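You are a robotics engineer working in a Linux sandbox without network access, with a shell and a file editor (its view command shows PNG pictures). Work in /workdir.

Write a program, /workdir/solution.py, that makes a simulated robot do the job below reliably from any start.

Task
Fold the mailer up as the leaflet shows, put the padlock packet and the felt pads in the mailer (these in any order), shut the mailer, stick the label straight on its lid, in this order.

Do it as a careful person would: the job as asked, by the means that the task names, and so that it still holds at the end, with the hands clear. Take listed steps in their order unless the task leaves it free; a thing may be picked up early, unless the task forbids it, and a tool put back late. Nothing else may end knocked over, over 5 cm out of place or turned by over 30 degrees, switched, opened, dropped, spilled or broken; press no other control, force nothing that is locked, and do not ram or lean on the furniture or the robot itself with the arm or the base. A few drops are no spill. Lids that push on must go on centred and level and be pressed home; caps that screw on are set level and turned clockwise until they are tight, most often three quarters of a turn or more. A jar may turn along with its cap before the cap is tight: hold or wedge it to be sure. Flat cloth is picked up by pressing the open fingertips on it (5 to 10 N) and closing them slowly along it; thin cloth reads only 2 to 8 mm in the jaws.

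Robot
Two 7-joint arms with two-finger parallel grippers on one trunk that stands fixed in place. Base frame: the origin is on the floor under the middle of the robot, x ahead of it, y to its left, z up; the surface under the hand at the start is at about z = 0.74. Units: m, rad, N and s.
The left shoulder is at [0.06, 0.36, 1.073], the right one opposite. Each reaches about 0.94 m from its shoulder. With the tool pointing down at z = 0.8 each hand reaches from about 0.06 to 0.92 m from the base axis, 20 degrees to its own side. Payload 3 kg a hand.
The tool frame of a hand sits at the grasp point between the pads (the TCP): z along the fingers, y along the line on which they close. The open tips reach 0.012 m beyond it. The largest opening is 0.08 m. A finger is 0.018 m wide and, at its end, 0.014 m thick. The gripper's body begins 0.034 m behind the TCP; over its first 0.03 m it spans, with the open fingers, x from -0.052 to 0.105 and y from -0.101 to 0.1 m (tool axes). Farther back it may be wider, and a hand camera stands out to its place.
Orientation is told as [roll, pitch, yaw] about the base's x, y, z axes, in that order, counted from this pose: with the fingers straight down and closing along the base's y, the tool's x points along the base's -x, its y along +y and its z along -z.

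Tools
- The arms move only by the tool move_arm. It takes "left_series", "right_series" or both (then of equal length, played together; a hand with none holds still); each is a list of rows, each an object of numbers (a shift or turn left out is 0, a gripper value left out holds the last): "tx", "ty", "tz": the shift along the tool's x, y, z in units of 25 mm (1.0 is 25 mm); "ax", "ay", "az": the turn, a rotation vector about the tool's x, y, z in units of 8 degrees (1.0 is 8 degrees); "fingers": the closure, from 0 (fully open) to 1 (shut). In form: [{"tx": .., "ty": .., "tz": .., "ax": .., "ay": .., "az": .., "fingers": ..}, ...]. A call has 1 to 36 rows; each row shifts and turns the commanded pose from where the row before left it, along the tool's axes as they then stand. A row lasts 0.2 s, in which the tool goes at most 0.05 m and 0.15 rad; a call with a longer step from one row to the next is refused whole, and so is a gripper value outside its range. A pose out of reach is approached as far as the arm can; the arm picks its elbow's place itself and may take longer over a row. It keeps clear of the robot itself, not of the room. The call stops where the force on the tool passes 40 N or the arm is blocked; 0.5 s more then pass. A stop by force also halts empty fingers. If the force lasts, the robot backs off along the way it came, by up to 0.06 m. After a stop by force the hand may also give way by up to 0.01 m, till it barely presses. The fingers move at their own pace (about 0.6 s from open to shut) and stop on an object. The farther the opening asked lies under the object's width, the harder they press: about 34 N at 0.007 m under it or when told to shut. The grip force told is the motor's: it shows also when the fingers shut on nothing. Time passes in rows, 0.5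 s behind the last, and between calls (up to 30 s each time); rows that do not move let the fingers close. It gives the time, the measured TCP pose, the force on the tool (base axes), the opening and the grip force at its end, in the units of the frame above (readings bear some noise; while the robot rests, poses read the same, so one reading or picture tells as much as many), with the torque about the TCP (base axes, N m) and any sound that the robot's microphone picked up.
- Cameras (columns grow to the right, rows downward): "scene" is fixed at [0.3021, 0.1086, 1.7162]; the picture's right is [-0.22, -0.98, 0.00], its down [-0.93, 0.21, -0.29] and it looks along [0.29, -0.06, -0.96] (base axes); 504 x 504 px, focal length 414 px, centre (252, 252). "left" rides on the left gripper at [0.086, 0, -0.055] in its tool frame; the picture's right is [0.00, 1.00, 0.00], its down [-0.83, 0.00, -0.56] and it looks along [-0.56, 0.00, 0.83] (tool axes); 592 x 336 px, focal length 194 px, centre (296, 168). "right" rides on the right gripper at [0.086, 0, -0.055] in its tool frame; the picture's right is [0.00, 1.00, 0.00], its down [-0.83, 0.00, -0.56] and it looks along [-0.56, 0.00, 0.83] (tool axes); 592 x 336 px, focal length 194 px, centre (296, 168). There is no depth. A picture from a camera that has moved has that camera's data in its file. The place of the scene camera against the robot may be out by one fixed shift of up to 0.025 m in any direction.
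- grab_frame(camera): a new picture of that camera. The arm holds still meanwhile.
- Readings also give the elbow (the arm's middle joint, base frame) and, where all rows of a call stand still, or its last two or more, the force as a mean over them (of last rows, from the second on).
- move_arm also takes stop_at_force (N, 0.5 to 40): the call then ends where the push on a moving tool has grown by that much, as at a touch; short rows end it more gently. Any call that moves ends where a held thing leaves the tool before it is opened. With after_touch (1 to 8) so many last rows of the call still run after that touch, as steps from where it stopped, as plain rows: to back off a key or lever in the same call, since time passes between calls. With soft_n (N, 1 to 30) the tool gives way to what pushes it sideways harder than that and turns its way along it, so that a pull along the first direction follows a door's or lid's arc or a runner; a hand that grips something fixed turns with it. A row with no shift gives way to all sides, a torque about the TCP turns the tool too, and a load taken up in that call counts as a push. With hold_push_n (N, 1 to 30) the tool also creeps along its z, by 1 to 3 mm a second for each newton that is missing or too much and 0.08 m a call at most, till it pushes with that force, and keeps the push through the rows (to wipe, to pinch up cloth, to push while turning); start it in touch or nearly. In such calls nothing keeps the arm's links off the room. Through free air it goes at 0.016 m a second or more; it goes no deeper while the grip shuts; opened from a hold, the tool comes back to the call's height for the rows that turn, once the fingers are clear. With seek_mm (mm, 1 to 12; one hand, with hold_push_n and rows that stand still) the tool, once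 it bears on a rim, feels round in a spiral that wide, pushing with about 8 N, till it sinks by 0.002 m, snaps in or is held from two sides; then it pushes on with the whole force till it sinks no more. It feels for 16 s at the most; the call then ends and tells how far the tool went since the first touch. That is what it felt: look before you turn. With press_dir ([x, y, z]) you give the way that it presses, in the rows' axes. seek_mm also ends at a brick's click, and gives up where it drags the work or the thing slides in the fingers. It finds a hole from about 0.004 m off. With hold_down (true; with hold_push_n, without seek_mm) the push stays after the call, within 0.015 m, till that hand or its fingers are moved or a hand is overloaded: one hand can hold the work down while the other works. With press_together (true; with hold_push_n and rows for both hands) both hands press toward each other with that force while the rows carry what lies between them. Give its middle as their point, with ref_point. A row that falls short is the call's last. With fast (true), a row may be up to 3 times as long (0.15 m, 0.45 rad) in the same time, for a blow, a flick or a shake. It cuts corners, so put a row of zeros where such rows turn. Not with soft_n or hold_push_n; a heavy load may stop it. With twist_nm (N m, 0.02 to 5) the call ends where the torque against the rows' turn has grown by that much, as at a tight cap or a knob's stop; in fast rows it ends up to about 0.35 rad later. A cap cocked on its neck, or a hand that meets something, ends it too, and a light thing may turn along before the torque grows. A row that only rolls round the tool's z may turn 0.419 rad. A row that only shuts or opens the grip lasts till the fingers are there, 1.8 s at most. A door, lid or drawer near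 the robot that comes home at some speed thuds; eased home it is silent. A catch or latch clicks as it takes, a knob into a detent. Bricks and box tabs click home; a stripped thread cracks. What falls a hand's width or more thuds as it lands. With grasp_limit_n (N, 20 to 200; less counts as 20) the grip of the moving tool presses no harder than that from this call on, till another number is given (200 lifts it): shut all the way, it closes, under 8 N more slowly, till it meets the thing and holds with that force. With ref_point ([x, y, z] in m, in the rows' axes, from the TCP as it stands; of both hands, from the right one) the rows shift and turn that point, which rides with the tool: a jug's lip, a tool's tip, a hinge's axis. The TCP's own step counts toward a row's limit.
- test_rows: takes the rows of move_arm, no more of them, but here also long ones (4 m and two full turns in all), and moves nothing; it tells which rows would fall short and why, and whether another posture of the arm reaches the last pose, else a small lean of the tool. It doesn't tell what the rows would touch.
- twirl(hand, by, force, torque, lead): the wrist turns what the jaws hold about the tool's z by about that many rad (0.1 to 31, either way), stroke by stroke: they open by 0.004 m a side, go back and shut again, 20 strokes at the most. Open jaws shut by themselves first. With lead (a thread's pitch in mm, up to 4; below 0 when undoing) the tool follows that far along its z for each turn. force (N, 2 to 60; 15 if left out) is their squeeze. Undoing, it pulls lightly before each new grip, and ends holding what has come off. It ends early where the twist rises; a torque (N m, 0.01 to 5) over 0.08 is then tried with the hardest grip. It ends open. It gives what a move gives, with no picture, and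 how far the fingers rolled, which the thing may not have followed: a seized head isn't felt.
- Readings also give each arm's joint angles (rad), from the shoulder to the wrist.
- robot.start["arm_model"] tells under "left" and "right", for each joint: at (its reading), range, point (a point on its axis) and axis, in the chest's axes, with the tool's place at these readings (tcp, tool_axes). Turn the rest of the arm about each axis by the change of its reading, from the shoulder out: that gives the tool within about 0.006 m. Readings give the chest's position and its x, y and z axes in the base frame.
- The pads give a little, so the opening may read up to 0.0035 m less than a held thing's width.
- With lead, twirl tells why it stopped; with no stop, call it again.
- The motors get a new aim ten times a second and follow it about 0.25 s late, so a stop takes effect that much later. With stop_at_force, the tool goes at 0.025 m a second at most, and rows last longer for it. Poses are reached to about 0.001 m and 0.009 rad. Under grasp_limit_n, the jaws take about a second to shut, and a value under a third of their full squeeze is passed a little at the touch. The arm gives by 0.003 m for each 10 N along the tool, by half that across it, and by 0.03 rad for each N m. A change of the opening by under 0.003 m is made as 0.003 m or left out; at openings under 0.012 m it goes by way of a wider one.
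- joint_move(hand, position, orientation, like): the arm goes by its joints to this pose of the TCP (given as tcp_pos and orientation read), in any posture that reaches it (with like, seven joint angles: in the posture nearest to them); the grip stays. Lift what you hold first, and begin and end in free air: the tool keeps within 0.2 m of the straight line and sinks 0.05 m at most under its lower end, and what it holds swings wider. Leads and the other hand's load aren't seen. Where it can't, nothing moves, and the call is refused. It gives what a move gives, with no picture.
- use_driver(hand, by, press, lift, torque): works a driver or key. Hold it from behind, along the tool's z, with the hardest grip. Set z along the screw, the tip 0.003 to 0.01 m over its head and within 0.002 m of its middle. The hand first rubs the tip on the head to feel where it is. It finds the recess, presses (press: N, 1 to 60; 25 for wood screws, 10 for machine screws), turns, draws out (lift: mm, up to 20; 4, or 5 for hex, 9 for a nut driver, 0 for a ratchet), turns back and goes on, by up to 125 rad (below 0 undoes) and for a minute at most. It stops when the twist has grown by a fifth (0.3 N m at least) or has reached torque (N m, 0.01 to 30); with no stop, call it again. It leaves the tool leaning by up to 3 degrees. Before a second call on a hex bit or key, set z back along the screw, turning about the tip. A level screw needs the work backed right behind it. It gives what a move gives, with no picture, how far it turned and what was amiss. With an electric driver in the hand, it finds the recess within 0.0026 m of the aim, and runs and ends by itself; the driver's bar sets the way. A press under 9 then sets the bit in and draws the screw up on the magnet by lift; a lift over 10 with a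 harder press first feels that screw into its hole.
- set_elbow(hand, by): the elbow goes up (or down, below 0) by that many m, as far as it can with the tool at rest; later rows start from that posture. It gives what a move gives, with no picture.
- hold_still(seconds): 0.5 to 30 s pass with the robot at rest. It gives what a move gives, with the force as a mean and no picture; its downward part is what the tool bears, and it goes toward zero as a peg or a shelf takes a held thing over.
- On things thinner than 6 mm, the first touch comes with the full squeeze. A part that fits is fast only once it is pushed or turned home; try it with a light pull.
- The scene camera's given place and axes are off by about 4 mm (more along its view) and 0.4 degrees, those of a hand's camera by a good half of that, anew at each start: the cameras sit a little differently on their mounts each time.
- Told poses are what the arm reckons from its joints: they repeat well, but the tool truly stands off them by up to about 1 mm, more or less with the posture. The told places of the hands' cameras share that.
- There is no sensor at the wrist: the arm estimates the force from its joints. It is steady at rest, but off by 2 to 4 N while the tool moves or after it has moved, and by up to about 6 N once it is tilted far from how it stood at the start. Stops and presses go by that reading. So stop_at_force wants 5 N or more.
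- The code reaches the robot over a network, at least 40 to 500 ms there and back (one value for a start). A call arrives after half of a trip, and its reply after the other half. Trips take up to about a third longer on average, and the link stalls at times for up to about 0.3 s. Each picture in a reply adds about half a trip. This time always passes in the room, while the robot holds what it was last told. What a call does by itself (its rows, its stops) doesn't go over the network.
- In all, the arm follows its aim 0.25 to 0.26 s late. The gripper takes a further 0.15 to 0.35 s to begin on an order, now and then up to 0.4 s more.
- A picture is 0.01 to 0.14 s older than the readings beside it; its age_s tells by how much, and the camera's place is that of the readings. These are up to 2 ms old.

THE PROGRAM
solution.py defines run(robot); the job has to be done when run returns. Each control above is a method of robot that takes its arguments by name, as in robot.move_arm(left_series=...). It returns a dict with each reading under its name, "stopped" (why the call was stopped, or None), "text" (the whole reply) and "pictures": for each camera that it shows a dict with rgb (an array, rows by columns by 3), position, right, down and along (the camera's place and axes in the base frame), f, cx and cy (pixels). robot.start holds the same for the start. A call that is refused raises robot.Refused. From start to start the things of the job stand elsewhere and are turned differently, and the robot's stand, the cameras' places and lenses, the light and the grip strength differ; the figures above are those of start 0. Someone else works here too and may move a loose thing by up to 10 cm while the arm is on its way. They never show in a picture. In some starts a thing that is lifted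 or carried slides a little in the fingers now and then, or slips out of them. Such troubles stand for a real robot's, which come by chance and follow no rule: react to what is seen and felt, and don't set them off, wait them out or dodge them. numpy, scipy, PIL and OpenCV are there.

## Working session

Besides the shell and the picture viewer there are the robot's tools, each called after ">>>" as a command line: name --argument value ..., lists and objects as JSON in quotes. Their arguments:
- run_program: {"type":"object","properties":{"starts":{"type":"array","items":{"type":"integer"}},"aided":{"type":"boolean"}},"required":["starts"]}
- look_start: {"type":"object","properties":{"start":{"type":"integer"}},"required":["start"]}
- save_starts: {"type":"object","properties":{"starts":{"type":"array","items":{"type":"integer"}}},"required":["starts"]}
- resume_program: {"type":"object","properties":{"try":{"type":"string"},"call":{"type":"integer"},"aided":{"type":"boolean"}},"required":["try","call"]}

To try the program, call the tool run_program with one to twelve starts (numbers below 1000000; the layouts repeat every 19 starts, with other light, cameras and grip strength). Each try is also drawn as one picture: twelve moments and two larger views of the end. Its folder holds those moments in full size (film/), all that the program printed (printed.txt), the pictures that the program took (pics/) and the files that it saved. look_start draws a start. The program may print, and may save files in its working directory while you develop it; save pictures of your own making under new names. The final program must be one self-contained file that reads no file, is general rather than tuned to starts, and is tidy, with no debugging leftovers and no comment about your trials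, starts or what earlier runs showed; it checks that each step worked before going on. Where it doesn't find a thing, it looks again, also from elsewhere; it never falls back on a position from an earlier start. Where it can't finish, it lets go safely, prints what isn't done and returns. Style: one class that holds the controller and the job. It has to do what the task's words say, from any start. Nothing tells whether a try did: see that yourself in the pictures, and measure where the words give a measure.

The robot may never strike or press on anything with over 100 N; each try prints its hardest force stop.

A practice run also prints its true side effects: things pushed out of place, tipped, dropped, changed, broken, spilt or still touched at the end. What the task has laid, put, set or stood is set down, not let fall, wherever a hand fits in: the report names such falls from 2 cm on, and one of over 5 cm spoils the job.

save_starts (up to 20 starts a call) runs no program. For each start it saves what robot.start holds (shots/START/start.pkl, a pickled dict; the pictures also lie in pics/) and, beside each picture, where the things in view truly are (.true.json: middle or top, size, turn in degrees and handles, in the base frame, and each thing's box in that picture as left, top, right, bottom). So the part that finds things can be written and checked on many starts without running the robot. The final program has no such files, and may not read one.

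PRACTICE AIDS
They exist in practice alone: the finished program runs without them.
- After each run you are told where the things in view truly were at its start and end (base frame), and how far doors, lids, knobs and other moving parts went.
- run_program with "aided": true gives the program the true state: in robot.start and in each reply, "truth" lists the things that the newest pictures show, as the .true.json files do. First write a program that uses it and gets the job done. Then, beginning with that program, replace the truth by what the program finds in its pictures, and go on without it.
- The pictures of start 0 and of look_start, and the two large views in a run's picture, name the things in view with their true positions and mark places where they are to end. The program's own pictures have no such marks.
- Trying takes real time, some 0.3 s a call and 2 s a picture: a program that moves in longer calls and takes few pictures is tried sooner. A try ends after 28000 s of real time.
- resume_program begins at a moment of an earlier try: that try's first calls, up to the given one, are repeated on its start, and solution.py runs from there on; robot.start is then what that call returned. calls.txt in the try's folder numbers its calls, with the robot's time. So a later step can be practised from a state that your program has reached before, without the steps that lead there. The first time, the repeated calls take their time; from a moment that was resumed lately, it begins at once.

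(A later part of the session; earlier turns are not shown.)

```bash
cd /workdir && F='s/~?[lr](FE|BE|OW|WT|IW|WG)=(8[5-9]|9[0-4]|-?[0-4]) //g; s/~?(FW|BW)=(89|90|91) //g; s/the force on the tool passed its limit//; s/~?(TF|LID)=(88|91|92|56|-50) //g'; cat runs/062_start209/full.txt | sed -E "$F" | cut -c1-230 | head -42; echo; cat runs/063_start214/full.txt | sed -E "$F" | cut -c1-170 | head -48
```

```text
155 403.4 fake:16 L[-73 -59 67] F[2 -1 9] g2.5/43N {f+/FW 0, f-/FW 0} R[210 -1 73] STOP row 2 (left hand): the force on the tool changed by as much as was as
        box[-14 0 3|0] t1
156 404.6 raise_side_w:900 R[244 0 114]
157 407.6 fold_right_s:828 L[-100 -60 120] e[-2 -1 -2|1] g50.2
        box[-15 0 1|0] t0
158 409.2 look_from_as:572 L[-101 -59 279] e[-2 1 -1|0] g50.2
        box[-15 0 1|0] t0
160 411.9 look_from_as:572 L[-230 20 240] g50.2
        box[-15 0 1|0] t0
   swing left [-1.8  1.1  1.8  2.5 -1.1  1.3 -0.8] 
161 413.5 look_from_as:572 R[245 0 280] e[2 0 -0|0]
        box[-15 0 1|0] t0
163 416.4 look_from_as:572 R[230 20 241]
        box[-15 0 1|0] t0
   swing right [-1.   0.8  1.7  2.3 -0.9  1.1 -0.4] 
   look@573 moved 14 box [-152.  458.   -0.] err [ 0.5  0.1 -0.1] FW:91 LID:-50 TF:56 | box[-1 -0 1|0] t0
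166 419.3 take_front_w:773 L[-131 -50 190] g50.2
        box[-1 -0 1|0] t0
167 423.1 pinch_front_:766 L[-64 -59 53] g2.9/43N {f+/FW 0, f-/FW 0}
        box[-1 -0 2|0] t0
168 424.1 pinch_front_:767 L[-64 -59 52] F[2 -0 3] g2.9/43N {f+/FW 0, f-/FW 0}
== pinch_front_wall -> True box[-1 -0 2|0] t0: call 168, t=424
169 426.5 drag:521 L[-52 -59 53] g2.9/43N {f+/FW 0, f-/FW 0}
        box[11 -0 2|0] t0
EXC AttributeError("'Dev' object has no attribute 'raise_side'") [('f', 21), ('wrap', 82), ('fold_right_side', 826), ('w', 5)]
   (exc) box[-1 0 2|0] t0

307 696.2 f:28 L[-231 20 240]
        add[22 -73 106|-1 t54] box[-1 1 1|1] t0
seen None
309 698.0 lay_label:1219 R[20 -7 171] LIM r q6=-0.50
        add[22 14 142|-0 t54] box[-1 1 1|1] t0
   look@1220 moved 2 box [  3. 448.  -1.] err [ 1.6  1.1 -0.6]  | add[21 12 141|-0 t56] box[-2 -1 1|1] t0
311 699.3 lay_label:1221 R[20 -6 141]
        add[21 15 112|-1 t55] box[-2 -1 1|1] t0
312 703.3 lay_label:1222 R[21 -29 88]
        add[22 3 79|-1 t10] box[-2 -0 1|1] t0
313 707.8 lay_label:1224 L[19 43 91]
        add[21 3 79|-1 t9] box[-2 -0 1|1] t0
314 709.6 lay_label:1225 L[19 27 83]
315 710.7 lay_label:1226 L[19 27 81] {f+/LID 1, f-/LID 1}
        add[21 3 79|-1 t10] box[-2 -0 1|1] t0
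316 711.7 lay_label:1226 L[19 28 79] e[-0 0 3|0] F[-1 -1 8] {f+/LID 0, f-/LID 0}
        add[21 3 79|-1 t13] box[-2 -0 1|1] t0
317 712.5 lay_label:1226 L[19 28 79] e[-0 0 4|0] F[-2 -2 13] {f+/LID 0, f-/LID 0}
318 716.0 lay_label:1227 R[21 -56 91] g10.5
        add[21 -2 66|-1 t5] box[-2 -0 1|1] t0
319 717.0 lay_label:1228 R[20 -90 139] g10.5 LIM r q6=-0.47
        add[21 -2 66|-1 t4] box[-2 -0 1|1] t0
320 721.9 lay_label:1229 L[-231 20 241]
        add[21 -2 64|-1 t2] box[-2 -0 1|1] t0
== lay_label -> True add[21 -2 64|-1 t2] box[-2 -0 1|1] t0: call 321, t=722
322 723.6 label_on_lid:1242 R[21 -88 258] g10.5 LIM r q6=-0.57 | right hand out of reach, : row 4 (row 4: joint 6, 7 at its end (1 is at the shoulder); short by 0.022 m a
        add[21 -2 64|-1 t2] box[-2 -0 1|1] t0
324 728.5 label_on_lid:1242 R[20 20 169] g10.5
        add[21 -2 64|-1 t2] box[-2 -0 1|1] t0
   swing right [-0.6  0.8  1.4  2.2 -1.   1.   1.3] 
   look@1243 moved 2 box [  1. 447.  -0.] err [ 0.2 -0.8 -0.4]  | add[23 -1 64|-2 t2] box[-0 1 1|0] t0
== label_on_lid -> [22.7 -1.6 -1.4] add[23 -1 64|-2 t2] box[-0 1 1|0] t0: call 326, t=728
327 730.6 smooth_label:1236 R[22 -30 82] g22.5
        add[23 -1 64|-2 t2] box[-0 1 1|0] t0
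328 732.5 smooth_label:1237 R[22 -30 75] g22.5 {f+/LID 0, f-/LID 0}
329 733.3 smooth_label:1238 R[23 -29 108] g22.5
        add[23 -1 64|-2 t2] box[-0 1 1|0] t0
330 734.3 smooth_label:1236 R[22 -1 82] g22.5
        add[23 -1 64|-2 t2] box[-0 1 1|0] t0
331 736.1 smooth_label:1237 R[23 -1 76] e[0 0 2|0] F[1 -3 5] g22.2 {f+/LID 0, f-/LID 0}
332 737.0 smooth_label:1238 R[23 -2 108] g22.5
        add[23 -1 64|-2 t2] box[-0 1 1|0] t0
333 738.0 smooth_label:1236 R[23 26 82] g22.5
        add[23 -1 64|-2 t2] box[-0 1 1|0] t0
334 739.9 smooth_label:1237 R[24 26 77] e[0 0 3|0] F[3 -2 7] g22.5 {f+/LID 0, f-/LID 0}
        add[23 -1 64|-2 t2] box[-1 1 1|0] t0
335 740.7 smooth_label:1238 R[24 27 108] g22.5
        add[23 -1 64|-2 t2] box[-1 1 1|0] t0
```

```bash
cd /workdir && wc -l job.py && sed -n 1,330p job.py
```

```text
1296 job.py
"""Fold a roll-end mailer, pack it, shut it and label it.

Lengths are in mm and angles in degrees, in the bench frame: u to the robot's right, v away from it,
w up from the table. A place is (u, v, yaw). A hand's pose is (u, v, w, azimuth, pitch, roll): the
azimuth is where its camera sits, a positive pitch leans the hand toward the camera.
Moves are written for the right hand; side -1 mirrors them for the left.
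"""
import re

import cv2
import numpy as np
from scipy.ndimage import map_coordinates
from scipy.optimize import least_squares, minimize
from scipy.spatial.transform import Rotation

LEFT, RIGHT = -1, 1
HAND = {LEFT: 'left', RIGHT: 'right'}
TO_BENCH = np.array([[0., -1, 0], [1, 0, 0], [0, 0, 1]])
TABLE = np.array([0, 0, 0.74])
TIP = 12.4
FINGER_PARTS = ([(-1, 13), (14, 13), (16, -7), (-1, -7)], [(6, 0), (17, 0), (28, -22), (28, -34), (11, -34)],
                [(-40, -33), (99, -33), (99, -50), (-40, -50)])
SAFE = 280.
BOARD, LID, LABEL = 14., 66., 20.
OPEN, SHUT = 80., 0.
ELBOW_UP = (0., 0., 0.3, 2.4, 0.1, 0.9, 0.2)
ELBOW_IN = (-0.5, -0.8, 1.1, 2.7, 0.85, 1., -0.1)
ELBOW_OUT = (-1.3, 0.9, 1.85, 2.6, -1., 1.2, 1.3)
WRIST_OVER = (-1.3, 1., 1.1, 2.5, -2.3, 0.4, 1.5)
SIZES = {'padlock packet': (48, 75, 22), 'felt pads': (45, 80, 18), 'label': (60, 85, 0)}
LEAST_CONTRAST = {'padlock packet': 0.04, 'felt pads': 0.1, 'label': 0.28}
PACKETS = {'padlock packet': 33, 'felt pads': -35}


def cos(a):
    return np.cos(np.radians(a))


def sin(a):
    return np.sin(np.radians(a))


def turn(axis, angle):
    return cv2.Rodrigues(np.radians(angle) * np.asarray(axis, float))[0]


def axes(pose):
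    """The tool's axes, as columns."""
    return Rotation.from_euler('ZYX', pose[3:6], degrees=True).as_matrix() * [1, -1, -1]


def pose_at(point, azimuth, pitch=0., roll=0., spot=(0, 0, 0)):
    """The pose that brings a spot of the tool to a point."""
    pose = np.array([*point, azimuth, pitch, roll], float)
    pose[:3] -= axes(pose) @ spot
    return pose


def shifted(pose, u=0., v=0., w=0.):
    return pose + np.array([u, v, w, 0, 0, 0])


def swung(pose, point, axis, angle):
    """A pose turned about an axis through a point."""
    spin = turn(axis, angle)
    angles = Rotation.from_matrix(spin @ axes(pose) * [1, -1, -1]).as_euler('ZYX', degrees=True)
    angles[0] += 360 * np.round((pose[3] - angles[0]) / 360)
    return np.r_[point + spin @ (pose[:3] - point), angles]


def placed(pose, place, side=RIGHT):
    """A pose given in a place's frame (mirrored for the left side), in the bench frame."""
    u, v, w, azimuth, pitch, roll = pose
    if side == LEFT:
        u, azimuth, roll = -u, -180 - azimuth, -roll
    c, s = cos(place[2]), sin(place[2])
    return np.array([place[0] + c * u - s * v, place[1] + s * u + c * v, w, azimuth + place[2], pitch, roll])


def blank_panels():
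    """name: (parent, point on the crease, crease axis, outline) of the flat blank."""
    def both(half):
        return half + [(-u, v) for u, v in half[::-1]]

    panels = {
        'base': (None, (0, 59), (-1, 0), both([(98.3, -59), (98.3, 59)])),
        'front wall': ('base', (0, -59), (-1, 0), both([(95, -121.7), (95, -59)])),
        'back wall': ('base', (0, 59), (1, 0), both([(95, 59), (95, 121.9)])),
        'lid': ('back wall', (0, 121.9), (1, 0), both([(87.2, 121.9), (87.2, 236.6)])),
        'tuck flap': ('lid', (0, 236.6), (1, 0),
                      both([(82.5, 236.6), (82.5, 271.5), (79.5, 282.5), (71.5, 290.5), (60.5, 293.5)])),
    }
    ear = [(95, 62.5), (145, 63), (149, 66.5), (149, 104), (124, 118.5), (95, 120)]
    wing = [(87.2, 124), (103, 129), (117, 139), (131, 156), (141, 175), (141, 212), (87.2, 230)]
    for side, name in HAND.items():
        for part, parent, outline in (
                ('front ear', 'front wall', [(u, -v) for u, v in ear]),
                ('back ear', 'back wall', ear),
                ('lid wing', 'lid', wing),
                ('outer wall', 'base', [(98.3, -60.5), (161.2, -60.5), (161.2, 60.5), (98.3, 60.5)]),
                ('wall top', name + ' outer wall', [(161.2, -56.5), (168.1, -56.5), (168.1, 56.5), (161.2, 56.5)]),
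                ('inner wall', name + ' wall top', [(168.1, -56.5), (229, -53), (229, 53), (168.1, 56.5)])):
            panels[f'{name} {part}'] = (parent, (side * outline[0][0], 0), (0, -side),
                                        [(side * u, v) for u, v in outline])
    return panels


PANELS = blank_panels()
SLABS = {name: np.array([(*corner, w) for corner in panel[3] for w in (0, 3)]) for name, panel in PANELS.items()}
RIMS = {name: np.array([(*point, w) for a, b in zip(panel[3], np.roll(panel[3], 1, axis=0)) for w in (0, 3)
                        for point in np.linspace(a, b, int(np.linalg.norm(a - b) / 5) + 1, endpoint=False)])
        for name, panel in PANELS.items()}
HOLD = pose_at((64, -59, 53), 0, 20)
ABOVE_CORNER = pose_at((210, 80, 230), 45, -15)
ASIDE = pose_at((230, 20, 240), 0)


def panel_frames(place, folds):
    """name: (rotation, shift) that carry the flat blank's points to the bench frame."""
    frames, table = {}, (turn((0, 0, 1), place[2]), np.array([place[0], place[1], 0.]))
    for name, (parent, point, axis, _) in PANELS.items():
        outer, shift = frames.get(parent, table)
        fold, point = turn((*axis, 0), folds.get(name, 0.)), np.array([*point, 1.5])
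        frames[name] = outer @ fold, shift + outer @ (point - fold @ point)
    return frames


def relative_pose(pose, place):
    c, s = cos(place[2]), sin(place[2])
    u, v = pose[:2] - place[:2]
    return np.array([c * u + s * v, c * v - s * u, pose[2], pose[3] - place[2], *pose[4:]])


# ---- pictures

def bench(point):
    return TO_BENCH @ (np.asarray(point) - TABLE) * 1000


def project(picture, points):
    """Column and row of bench points."""
    local = (points - bench(picture['position'])) @ TO_BENCH @ np.c_[picture['right'], picture['down'], picture['along']]
    return picture['f'] * local[..., :2] / np.maximum(local[..., 2:], 10) + (picture['cx'] - 0.5, picture['cy'] - 0.5)


def on_level(picture, height):
    """The (u, v) that each pixel sees at a height."""
    rows, columns = np.indices(picture['rgb'].shape[:2]) + 0.5
    rays = np.dstack([(columns - picture['cx']) / picture['f'], (rows - picture['cy']) / picture['f'], np.ones(rows.shape)])
    rays = rays @ np.array([picture['right'], picture['down'], picture['along']]) @ TO_BENCH.T
    eye = bench(picture['position'])
    return eye[:2] + rays[..., :2] * (height - eye[2]) / np.minimum(rays[..., 2:], -1e-3)


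def tints(picture):
    """Per pixel: red over blue and green over both, as logarithms counted from the grey table, and brightness."""
    red, green, blue = np.log(np.moveaxis(picture['rgb'], 2, 0).astype(np.float32) + 4)
    warm = cv2.GaussianBlur(red - blue, (0, 0), 0.7)
    counts, levels = np.histogram(warm, np.arange(-0.3, 0.43, 0.02))
    grey = abs(warm - levels[np.convolve(counts, (1, 2, 3, 2, 1), 'same').argmax()]) < 0.06
    layers = warm, cv2.GaussianBlur(green - (red + blue) / 2, (0, 0), 0.7), green
    return [layer - np.median(layer[grey]) for layer in layers]


def top_view(layer, picture, height, us, vs):
    """A layer of a picture on a level grid, rows along v; nan where the picture does not reach."""
    grid = project(picture, np.dstack(np.broadcast_arrays(us, vs[:, None], height))).astype(np.float32)
    return cv2.remap(layer.astype(np.float32), grid, None, cv2.INTER_LINEAR, borderValue=np.nan)


def fixture(picture, side, height, edge):
    """The outline of the order board (left) or the label feeder (right), or None."""
    warm, green, light = tints(picture)
    contrast = abs(light - (cv2.medianBlur(np.uint8(np.clip(128 + 60 * light, 0, 255)), 91) - 128.) / 60)
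    solid = np.uint8(((contrast > 0.3) & (warm < 0.22)) | (warm < -0.4) | ((warm > 1.2) & (green > 0)))
    solid = cv2.morphologyEx(cv2.morphologyEx(solid, cv2.MORPH_OPEN, np.ones((3, 3))), cv2.MORPH_CLOSE, np.ones((9, 9)))
    us, vs = side * np.arange(100, 560, 3.), np.arange(edge + 30, 780, 3.)
    footprint = np.uint8(np.all([top_view(solid, picture, level, us, vs) > 0.5 for level in (0, height)], axis=0))
    outlines = [np.float32([us[blob[:, 0, 0]], vs[blob[:, 0, 1]]]).T.copy()
                for blob in cv2.findContours(footprint, cv2.RETR_EXTERNAL, cv2.CHAIN_APPROX_NONE)[0]]
    return max((outline for outline in outlines if cv2.contourArea(outline) > 6000), default=None,
               key=lambda outline: cv2.contourArea(outline) / np.linalg.norm(outline.mean(axis=0)) ** 3)


def find_thing(picture, name, support, near, reach):
    """The place near a point where the outline of a packet or the label (long side along its v) stands out, or None."""
    warm, green, light = tints(picture)
    colour = np.clip({'padlock packet': np.minimum(warm - 0.6, green), 'felt pads': -warm - 0.08,
                      'label': light + 0.1 - np.maximum(warm - 0.2, 0)}[name], 0, 0.7)
    *size, height = SIZES[name]
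    grid = np.arange(-reach - 60, reach + 60, 2.)
    seen = np.nan_to_num(np.minimum(*(top_view(colour, picture, level, near[0] + grid, near[1] + grid)
                                      for level in (support, support + height))))
    corners = np.array([(1, 1), (-1, 1), (-1, -1), (1, -1)])
    square = np.linspace(corners, np.roll(corners, 1, axis=0), 24)[2:-2]
    bands = np.array([square * (np.divide(size, 2) + offset) / 2 for offset in (-4.5, -2, 2, 4.5)])

    def turned(yaw):
        return bands @ [[sin(yaw), cos(yaw)], [cos(yaw), -sin(yaw)]]

    def contrasts(guess):
        values = map_coordinates(seen, np.moveaxis(turned(guess[2]) + guess[:2], -1, 0), order=1)
        return (values[:2] - values[2:]).mean(axis=(0, 1))

    peaks = []
    for yaw in range(-90, 90, 6):
        stamp = np.zeros((61, 61), np.float32)
        np.add.at(stamp, tuple(np.moveaxis(np.int32(turned(yaw) + 30.5), -1, 0)), np.array([1, 1, -1, -1])[:, None, None])
        _, peak, _, (column, row) = cv2.minMaxLoc(cv2.matchTemplate(seen, stamp, cv2.TM_CCORR))
        peaks.append((peak, row + 30, column + 30, yaw))
    start = np.array(max(peaks)[1:], float)
    best = minimize(lambda guess: -np.sqrt(np.maximum(contrasts(guess), 0)).sum(), start, method='Nelder-Mead',
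                    options={'initial_simplex': start + np.r_[[np.zeros(3)], np.diag([1, 1, 3])]}).x
    if np.sort(contrasts(best))[:3].mean() < LEAST_CONTRAST[name]:
        return None
    return np.r_[near[:2] + grid[0] + 2 * best[1::-1], best[2]]


def share_in_mailer(picture, name, place):
    """How much of a packet's top is seen in the mailer, where colours are dull."""
    warm, green, _ = tints(picture)
    width, length, height = SIZES[name]
    mask = green > 0.1 if name == 'padlock packet' else warm < 0.2
    seen = top_view(mask, picture, 3 + height, place[0] + np.arange(-80, 80), place[1] + np.arange(-48, 48))
    return np.nansum(seen) / (width * length)


def room_beside(picture, name, place):
    """The free widths to the left and right of a packet's middle, up to the other packet."""
    other = next(packet for packet in PACKETS if packet != name)
    seen = find_thing(picture, other, BOARD, place, 110)
    if seen is None:
        return np.full(2, 60.)
    u, v = np.array([relative_pose(placed((u, v, 0, 0, 0, 0), seen), place)[:2]
                     for u in np.linspace(-0.5, 0.5, 9) * SIZES[other][0] for v in np.linspace(-0.5, 0.5, 21) * SIZES[other][1]]).T
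    return np.array([np.min(abs(u[(abs(v) < 14) & (side * u > 0)]), initial=85) for side in HAND]) - SIZES[name][0] / 2


def table_edge(pictures):
    """The v where the grey top begins."""
    levels = np.arange(150, 451, 2.)
    votes = np.zeros(len(levels))
    for picture in pictures:
        warm, _, light = tints(picture)
        top = top_view((abs(warm) < 0.17) & (light > -0.8), picture, 0, np.arange(-450, 451, 4.), levels)
        for k in range(1, 5):
            votes[k:-k] += np.nansum(top[2 * k:] - top[:-2 * k], axis=1)
    return levels[votes.argmax()]


def card_evidence(picture, edge, palest):
    """Per pixel: 1 for brown card, -1 for grey table, 0 for anything else, beyond the table and on the hand itself."""
    warm, green, light = tints(picture)
    # Shadows on the table look a little brown, and card that faces the daylight looks pale.
    brown = warm + 0.1 * np.clip(light, -0.5, 0)
    halfway = np.clip(cv2.dilate(cv2.blur(brown, (3, 3)), np.ones((7, 7))), palest, 0.46) / 2
    evidence = np.clip((brown / halfway - 1) / 0.65, -1, 1)
    evidence[(warm > 0.85) | (warm < -0.15) | (abs(green) > 0.13) | ((light < -0.7) & (evidence < 0))] = 0
    evidence[on_level(picture, 0)[..., 1] < edge + 6] = 0
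    for side in HAND:
        for part in FINGER_PARTS:
            corners = [(x, side * (picture['gap'] / 2 + y), z) for x in (-11, 11) for y, z in part]
            pixels = project(picture, corners @ axes(picture['hand']).T + picture['hand'][:3])
            cv2.fillConvexPoly(evidence, cv2.convexHull(np.int32(pixels)), 0)
    return evidence


def silhouette(picture, place, folds):
    mask = np.zeros(picture['rgb'].shape[:2], np.uint8)
    for name, (rotation, shift) in panel_frames(place, folds).items():
        corners = project(picture, SLABS[name] @ rotation.T + shift)
        cv2.fillConvexPoly(mask, cv2.convexHull(np.int32(corners * 16)), 1, shift=4)
    return mask


def remounted(picture, error):
    """The picture with its camera shifted and turned along its own axes."""
    frame = np.c_[picture['right'], picture['down'], picture['along']]
    return {**picture, 'position': picture['position'] + frame @ error[:3] / 1000,
            **dict(zip(('right', 'down', 'along'), (frame @ turn(error[3:], 1)).T))}


def covered(pictures, place, folds):
    """How much more card than table the mailer's silhouette covers."""
    return sum(cv2.sumElems(cv2.copyTo(picture['card'], silhouette(picture, place, folds)))[0] for picture in pictures)


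def cover_card(pictures, place, folds, free=(), reach=0.):
    """The place and folds whose silhouette covers the card seen best, and the share of it that is card."""
    def misfit(guess):
        return -covered(pictures, guess[:3], {**folds, **dict(zip(free, guess[3:]))})

    best = np.r_[place, [folds[name] for name in free]].astype(float)
    if reach:
        steps = np.arange(-reach, reach + 1, 50.)
        best = min((best + np.r_[u, v, yaw, np.zeros(len(free))] for u in steps for v in steps for yaw in (-24, 0, 24)), key=misfit)
    for size in (16., 6.):
        simplex = best + np.r_[[np.zeros(len(best))], size * np.diag([1, 1, 0.4] + [0.7] * len(free))]
        best = minimize(misfit, best, method='Nelder-Mead', options={'initial_simplex': simplex, 'xatol': 0.1 * size, 'fatol': 1e9}).x
    place, folds = best[:3], {**folds, **dict(zip(free, best[3:]))}
    inside = np.concatenate([picture['card'][silhouette(picture, place, folds) > 0] for picture in pictures])
    return place, folds, (inside > 0).sum() / max((inside != 0).sum(), 2000)


def trace_card(pictures, place, folds, free=(), trim=False):
    """Draw the mailer's outline onto the edges seen: its place, its folds and, if asked, each camera's mount error."""
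    def unpack(guess):
        errors = guess[3 + len(free):].reshape(-1, 6) * (2.5, 2.5, 5, 0.25, 0.25, 0.25)
        return (place + guess[:3] * (20, 20, 5), {**folds, **{name: folds[name] + 10 * x for name, x in zip(free, guess[3:])}},
                dict(zip(HAND, errors)))

    def outlines(guess):
        *shape, errors = unpack(guess)
        rims = np.concatenate([RIMS[name] @ rotation.T + shift for name, (rotation, shift) in panel_frames(*shape).items()])
        views = [remounted(picture, errors[picture['side']]) if trim else picture for picture in pictures]
        return [(view, project(view, rims).T[::-1]) for view in views]

    def misfit(guess):
        return np.concatenate([guess / 2] + [map_coordinates(seen, pixels[:, used], order=1, mode='nearest')
                                             for (_, pixels), (seen, used) in zip(outlines(guess), marks)])

    guess = np.zeros(3 + len(free) + 12 * trim)
    for blur in (5., 3., 2., 1.2):
        marks, near = [], np.ones((int(4 * blur) + 1,) * 2)
        for view, pixels in outlines(guess):
            card = view['card']
            border = ((cv2.erode(silhouette(view, *unpack(guess)[:2]), None) == 0) & (cv2.blur(abs(card), near.shape) > 0.45)
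                      & (cv2.dilate(card, near) > 0.4) & (cv2.erode(card, near) < -0.7))
            marks.append((cv2.GaussianBlur(card, (0, 0), blur), map_coordinates(border, pixels, order=0)))
        guess = least_squares(misfit, guess, loss='cauchy', f_scale=0.4, max_nfev=12).x
```

```bash
cd /workdir && sed -n 330,720p job.py
```

```text
        guess = least_squares(misfit, guess, loss='cauchy', f_scale=0.4, max_nfev=12).x
    return unpack(guess)


class Trouble(Exception):
    """A step did not work."""


class Packer:
    ROOM_FOR_LID = {LEFT: [(235, -140, 190)], RIGHT: [(230, -30, 30), (141, -60, 130)]}
    TO_FRONT = [pose_at((170, -20, 110), 15, -5), pose_at((120, -85, 70), 50, -12)]

    def __init__(self, robot):
        self.robot = robot
        self.reply = robot.start
        self.aim = {side: np.array([0, 0, 0, -90., 0, 0]) for side in HAND}
        for side in HAND:
            self.aim[side] = self.measured(side)
        self.told = dict(self.aim)
        self.posture = dict.fromkeys(HAND)
        self.box = None
        self.folds = {}
        self.loose = set()
        self.edge = 0.
        self.clicked = False
        self.views = []
        self.around = {}
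        self.mount = {side: np.zeros(6) for side in HAND}

    # ---- motion

    def measured(self, side):
        name = HAND[side]
        tool = TO_BENCH @ Rotation.from_euler('xyz', self.reply[name + '_orientation']).as_matrix() * [-1, 1, -1]
        angles = Rotation.from_matrix(tool * [1, -1, -1]).as_euler('ZYX', degrees=True)
        angles[0] += 360 * np.round((self.aim[side][3] - angles[0]) / 360)
        return np.r_[TO_BENCH @ (self.reply[name + '_tcp_pos'] - TABLE) * 1000, angles]

    def force(self, side):
        return TO_BENCH @ self.reply[HAND[side] + '_ft_force']

    def gap(self, side):
        return self.reply[HAND[side] + '_finger_gap'] * 1000

    def play(self, goals, step, options):
        """Send the rows to a list of goals {side: (pose, opening)}; tells how many goals were reached."""
        stations, now = [], dict(self.told)
        for index, goal in enumerate(goals):
            changes = {side: pose - now[side] for side, (pose, _) in goal.items()}
            count = int(np.ceil(max(max(np.linalg.norm(change[:3]) / step, np.linalg.norm(change[3:]) / 7.5, 1)
                                    for change in changes.values())))
            stations += [(index, {side: (now[side] + changes[side] * k / count, goal[side][1]) for side in goal})
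                         for k in range(1, count + 1)]
            now = {side: pose for side, (pose, _) in goal.items()}
        for first in range(0, len(stations), 36):
            series = {HAND[side] + '_series': [] for side in now}
            for _, station in stations[first:first + 36]:
                for side, (pose, opening) in station.items():
                    tool = axes(self.told[side])
                    shift = tool.T @ (pose - self.told[side])[:3] / 25
                    spin = Rotation.from_matrix(tool.T @ axes(pose)).as_rotvec(degrees=True) / 8
                    row = dict(zip(('tx', 'ty', 'tz', 'ax', 'ay', 'az'), map(float, (*shift, *spin))))
                    if opening is not None:
                        row['fingers'] = float(1 - opening / OPEN)
                    series[HAND[side] + '_series'].append(row)
                    self.told[side] = pose
            self.reply = self.robot.move_arm(**series, **options)
            self.clicked |= 'click' in self.reply['text']
            short = re.search(r'out of reach.*?row (\d+)', self.reply['text'])
            if short or self.reply['stopped']:
                for side in HAND if self.reply['stopped'] else now:
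                    self.told[side] = self.measured(side)
                row = short or re.search(r'row (\d+)', self.reply['stopped'])
                index = stations[min(first + (int(row[1]) if row else 36), len(stations)) - 1][0]
                return index + bool(short)
        return len(goals)

    def goals(self, paths, wait):
        """Paths {side: [pose or (pose, opening), ...]} as a list of goals; the hands' aims become their ends."""
        goals = [{} for _ in range(max(map(len, paths.values())) + round(wait / 0.2))]
        for side, path in paths.items():
            opening = None
            for index, goal in enumerate(goals):
                item = path[min(index, len(path) - 1)]
                goal[side] = self.aim[side], opening = item if isinstance(item, tuple) else (item, opening)
        return goals

    def follow(self, goals, step, tries):
        """Play goals, going on after a jolt with the other hand back at its aim; tells how many were reached."""
        done = 0
        for _ in range(tries):
            strayed = {side: (self.aim[side], None) for side in HAND
                       if side not in goals[0] and not np.allclose(self.told[side], self.aim[side])}
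            if strayed:
                self.play([strayed], 5., {})
            done += self.play(goals[done:], step, {})
            if done == len(goals):
                break
        return done

    def move(self, paths, step=35., wait=0.):
        goals = self.goals(paths, wait)
        if self.follow(goals, step, 5) < len(goals):
            raise Trouble('the arm is held up')

    def attempt(self, side, path, wait=0.):
        """Follow a path in the mailer's frame, and stay where the hand is if it is held up; tells whether it got through."""
        if self.follow(self.goals({side: self.on_box(side, path)}, wait), 35., 3) >= len(path):
            return True
        self.aim[side] = self.told[side]
        return False

    def push(self, side, path, wait=0.):
        """Follow a path in the mailer's frame; if the hand is held up, go back the way it came."""
        way = [self.aim[side]] + self.on_box(side, path)
        if self.attempt(side, path, wait):
            return True
        nearest = np.argmin([np.linalg.norm((pose - self.aim[side])[:3]) for pose in way])
        self.move({side: way[max(nearest - 1, 0)::-1]})
        return False

    def on_box(self, side, path):
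        """A path written for the right hand in the mailer's frame, as that side's path in the bench frame."""
        return [(placed(item[0], self.box, side), item[1]) if isinstance(item, tuple) else placed(item, self.box, side)
                for item in path]

    def work(self, side, path, **options):
        return self.move({side: self.on_box(side, path)}, **options)

    def both(self, path, **options):
        self.move({side: self.on_box(side, path) for side in HAND}, **options)

    def holds_card(self, side):
        return 1.2 < self.gap(side) < 5

    def press(self, side, point, azimuth, pitch, force=19., card=3., hover=40.):
        """Press both open fingertips on flat card at a point of the mailer."""
        touch = pose_at((*point, card - 1.2), azimuth, pitch, spot=(9 * np.sign(pitch), 0, TIP))
        self.work(side, [(shifted(touch, w=hover), OPEN), shifted(touch, w=5)])
        self.work(side, [shifted(touch, w=-0.3 * force)], step=3.)

    def feel(self, side, depth, step=2.):
        """Go down by a depth, or until something is touched."""
        self.play(self.goals({side: [shifted(self.aim[side], w=-depth)]}, 0.), step, {'stop_at_force': 8.})
        self.aim[side] = self.told[side] = np.r_[self.aim[side][:2], self.measured(side)[2], self.aim[side][3:]]

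    def bear(self, side, force):
        """Go down in small steps until the hand presses with a force."""
        force += self.force(side)[2]
        for _ in range(7):
            missing = force - self.force(side)[2]
            if missing < 2.5:
                return True
            self.move({side: [shifted(self.aim[side], w=-0.25 * min(missing, 16))]}, step=2.)
        return False

    def lift(self, side, height):
        pose = self.aim[side].copy()
        self.move({side: [shifted(pose, w=4), shifted(pose, w=9), shifted(pose, w=height - pose[2])]})

    def swing(self, side, pose, posture=ELBOW_OUT, place=None):
        """Rise above everything, go by the joints to a pose with the arm near a posture, and come down to it."""
        place = self.box if place is None else place
        like = [*posture[:6], posture[6] - np.radians(pose[3] + 90 + side * place[2])]
        pose = placed(np.array(pose, float), place, side)
        if posture == self.posture[side] and np.all(abs(pose - self.aim[side]) < (50, 50, 80, 20, 20, 20)):
            return self.move({side: [pose]})
        self.posture[side] = posture
        tool = TO_BENCH.T @ axes(pose) * [-1, 1, -1]
        for height in (SAFE, SAFE + 50, SAFE + 100):
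            if self.aim[side][2] < height - 20:
                self.move({side: [shifted(self.aim[side], w=height - self.aim[side][2])]}, step=45.)
            above = shifted(pose, w=max(0, height - pose[2]))
            try:
                self.reply = self.robot.joint_move(hand=HAND[side], position=list(TO_BENCH.T @ above[:3] / 1000 + TABLE),
                                                   orientation=list(Rotation.from_matrix(tool).as_euler('xyz')), like=like)
            except self.robot.Refused:
                continue
            self.aim[side] = self.told[side] = above
            break
        if not np.allclose(self.aim[side], pose):
            self.move({side: [above, pose]}, step=45.)

    def release(self, side, opening=50.):
        """Open the fingers and draw back along them."""
        pose = self.aim[side]
        self.move({side: [(pose, opening)] * 4 + [shifted(pose, *(-60 * axes(pose)[:, 2]))]})

    def drag(self, side, goal, gain=1.):
        """Slide the mailer, which the hand holds, to a place."""
        grip = relative_pose(self.aim[side], self.box)
        self.move({side: [placed(grip, self.box + (goal - self.box) * gain * k / 8) for k in range(1, 9)]}, step=6.)
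        self.box = goal

    # ---- looking

    def picture(self, side):
        picture = remounted(self.robot.grab_frame(camera=HAND[side])['pictures'][HAND[side]], self.mount[side])
        picture.update(side=side, hand=self.measured(side), gap=self.gap(side))
        return {**picture, 'card': card_evidence(picture, self.edge, 0.2 if self.folds else 0.46)}

    def survey(self):
        """Find the table's edge, the blank and what stands around it, and trim the cameras on the blank."""
        for attempt in range(4):
            for side in HAND:
                self.swing(side, (200, 470 + 30 * attempt, 440, -90, -15, 0), ELBOW_UP, (0, 0, 0))
            high = [self.picture(side) for side in HAND]
            self.edge = table_edge(high)
            for picture in high:
                picture['card'] = card_evidence(picture, self.edge, 0.46)
            self.around = {side: fixture(picture, side, height, self.edge) for side, picture, height in zip(HAND, high, (BOARD, 72))}
            place, _, share = cover_card(high, (0, self.edge + 150, 0), {}, reach=100)
            if share < 0.75 or any(outline is None for outline in self.around.values()):
                continue
            for side in HAND:
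                self.swing(side, ABOVE_CORNER, place=place)
            near = [self.picture(side) for side in HAND]
            self.box = cover_card(near, place, {})[0]
            if np.all(abs(self.box - place) < (12, 12, 2)):
                break
        else:
            raise Trouble('the blank, the order board or the label feeder is not found')
        self.box, _, self.mount = trace_card(high + near, self.box, {}, trim=True)
        self.edge = table_edge([remounted(picture, self.mount[picture['side']]) for picture in high])

    def look(self, *sides, held=False, unsure=()):
        """Find the mailer and its loose folds again; tells how far it is from where it was expected."""
        self.views = pictures = [self.picture(side) for side in sides]
        place, folds, share = cover_card(pictures, self.box, self.folds, unsure)
        if share < 0.7 and not held:
            place, folds, share = cover_card(pictures, self.box, self.folds, unsure, reach=100)
        place, folds, _ = trace_card(pictures, place, folds, sorted(self.loose))
        if held:
            place[1:] = self.box[1:]
        if len(sides) == 2:
            self.folds = folds
        moved = np.linalg.norm((place - self.box) * (1, 1, 2))
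        self.box = place
        return moved

    def look_from_aside(self, unsure=()):
        for side in HAND:
            self.swing(side, ASIDE)
        return self.look(LEFT, RIGHT, unsure=unsure)

    def looks_more_like(self, folds):
        """Whether the last pictures agree clearly better with other folds than with those noted."""
        return covered(self.views, self.box, {**self.folds, **folds}) > covered(self.views, self.box, self.folds) + 100

    def expect(self, folds, loose=True):
        """Note what folds should be by now; loose ones are measured at each look."""
        self.folds.update(folds)
        self.loose = self.loose | set(folds) if loose else self.loose - set(folds)

    def free_place(self, wish, rows, needs):
        """The place near a wish, at one of the given v, where the areas needed are clear of board and feeder.

        needs: {side: [(u as far as, v from, v to), ...]} in the mailer's frame.
        """
        def cost(place):
            clear = 25.
            for side, areas in needs.items():
                u, v = (self.around[side] - place).T
                for extent, front, back in areas:
                    clear = np.min(np.max([side * u - extent, front - v, v - back], axis=0), initial=clear)
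            return np.linalg.norm(np.subtract(place, wish)) - 8 * clear
        return np.array([*min(((u, v) for u in range(-160, 251, 10) for v in rows), key=cost), 0.])

    # ---- walls

    def freer_hand(self):
        """The hand that stays farther from its own shoulder when it works in front of the mailer."""
        return LEFT if self.box[0] > 0 else RIGHT

    def slide_to_edge(self):
        """Push the blank by the notches beside its side walls until it lies square and its front wall overhangs."""
        def notch(side, place, out=0., height=0.):
            """Shut fingertips behind a side wall, or in front of it if that side has to go away from the robot."""
            end = ends[side]
            pose = pose_at((158.8 + out, end * (68 + out), 0.8 - 0.2 * end + height), 40 * end, -23, spot=(-9, 0, TIP))
            return placed(pose, place, side)

        def go(*steps, **options):
            self.move({side: [notch(side, *step) for step in steps] for side in HAND}, **options)
        flat = [(232, -60, 60), (150, -122, 122), (142, 122, 235), (190, 60, 130)]
        goal = self.free_place((40, self.edge), [self.edge + 97], dict.fromkeys(HAND, flat))
        for _ in range(6):
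            self.both([(ABOVE_CORNER, SHUT)])
            if self.look(LEFT, RIGHT) > 25:
                continue
            box = self.box
            if np.all(abs(box - goal) < (15, 6, 2)):
                return
            ends = {side: -1 if goal[1] > box[1] + side * 160 * sin(box[2]) + 9 else 1 for side in HAND}
            go((box, 8, 110), (box, 8, 8))
            go((box, 8), (box,), step=4.)
            go(*[(box + (goal - box) * k / 6,) for k in range(1, 7)], step=8.)
            go((goal, 4, 6), (goal, 4, 110))
            self.box = goal
        raise Trouble('the blank does not come to the edge of the table')

    def crease_walls(self):
        """Bend the creases of front and back wall so far that a finger fits under the front wall and under the lid."""
        side, place = self.freer_hand(), self.box
        self.move({side: self.on_box(side, [pose_at((220, 0, 230), 10)]), -side: self.on_box(-side, [pose_at((70, 50, 150), 90, 10)])})
        self.press(-side, (42, 28), 90, 28)
        if self.look(side) < 8:
            self.box = (place + self.box) / 2
            self.work(side, self.TO_FRONT)
            self.bend_front_crease(side)
            self.lift(-side, 30)
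            self.press(-side, (45, 95), 90, 28, hover=6.)
            self.bend_back_crease(side)
            self.expect({'base': 27., 'front wall': 38., 'back wall': 27.})
            self.work(side, [pose_at((80, -105, 170), 80, -15)])
        self.lift(-side, 40)
        self.move({side: self.on_box(side, [pose_at((170, -20, 240), 30), ABOVE_CORNER]),
                   -side: self.on_box(-side, [pose_at((70, 130, 150), 90, 20), ABOVE_CORNER])})
        self.look(LEFT, RIGHT, unsure=[name for name in ('base', 'back wall') if name in self.folds])
        return self.folds.get('back wall', 0) > 17

    def fold_walls(self):
        for _ in range(3):
            self.slide_to_edge()
            if self.crease_walls():
                break
        else:
            raise Trouble('the walls do not come off the table')
        side = self.freer_hand()
        apart = {side: pose_at((250, 20, 260), 10), -side: pose_at((170, 70, 260), 90)}
        for _ in range(3):
            self.swing(LEFT, (260, 60, 260, 0, -10, 0), ELBOW_UP)
            self.swing(RIGHT, (90, 0, SAFE, -90, 0, 0), ELBOW_IN)
            self.tip_onto_base()
            self.expect({'base': 0.}, loose=False)
            place = self.box
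            if self.look(LEFT) < 10:
                self.box = (place + self.box) / 2
                self.fold_back_wall()
            self.lift(RIGHT, 30)
            self.work(RIGHT, [pose_at((20, -40, 120), -90, 10), pose_at((150, 0, SAFE), -90)])
            for hand in (RIGHT, LEFT):
                self.swing(hand, shifted(apart[hand], w=20))
            self.look(LEFT, RIGHT, unsure=['back wall'])
            if self.folds['back wall'] > 66:
                break
        else:
            raise Trouble('the back wall does not stand')
        for _ in range(4):
            self.hold_outer_wall(-side)
            self.work(side, self.TO_FRONT)
            self.fold_front_wall(side)
            self.lift(-side, 40)
            self.move({side: self.on_box(side, [pose_at((90, -90, 150), 60, -10), pose_at((180, -20, 220), 20), apart[side]]),
                       -side: self.on_box(-side, [pose_at((180, 35, 130), 90), apart[-side]])})
            self.look(LEFT, RIGHT)
            if self.folds['front wall'] > 85:
                return
        raise Trouble('the front wall does not stand')

    @staticmethod
    def on_wall(end, angle, radius, pitch):
        """Shut fingertips against the outside of the front (-1) or back (1) wall."""
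        return pose_at((45, end * (59 + radius * cos(angle) + 1.5 * sin(angle)), 1.5 + radius * sin(angle) - 1.5 * cos(angle)),
                       90, end * pitch, spot=(-9 * end, 0, TIP))

    def bend_front_crease(self, side):
        def arc(angle):
            return self.on_wall(-1, angle, np.interp(angle, [-9, 10, 40], [57, 55, 50]), np.interp(angle, [-9, 30], [20, 30]))
        start = arc(-9)
        outside = self.on_wall(-1, -9, 70, 13)
        self.work(side, [(shifted(outside, w=70), SHUT), outside, start]
                  + [arc(a) for a in range(-5, 81, 5)], wait=2.)
        self.work(side, [arc(a) for a in range(70, 29, -10)] + [shifted(arc(30), v=-10)])

    def bend_back_crease(self, side):
        """With the back wall held down, raise the base by the front wall."""
        def arc(angle):
            radius = np.interp(angle, [8, 25], [160, 146])
            return pose_at((40, 59 - radius * cos(angle), 1.5 + radius * sin(angle)), 90,
                           -np.interp(angle, [8, 40], [30, 42]), spot=(9, 0, TIP))
        self.work(side, [arc(a) for a in range(8, 45, 4)])
        self.work(side, [arc(a) for a in range(50, 81, 6)], wait=3.)
        self.work(side, [arc(a) for a in range(74, 43, -10)] + [shifted(arc(44), v=-35)])

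    def tip_onto_base(self):
        def arc(angle):
            return pose_at((10, 59 - 99 * cos(angle), 3 + 99 * sin(angle)), -90, np.interp(angle, [5, 30], [18, 0]), spot=(9, 0, TIP))
        self.work(RIGHT, [(shifted(arc(45), w=80), OPEN), arc(45)])
        self.work(RIGHT, [arc(a) for a in range(40, 4, -5)], step=6.)
        self.press(RIGHT, (10, -40), -90, 18, hover=6.)
```

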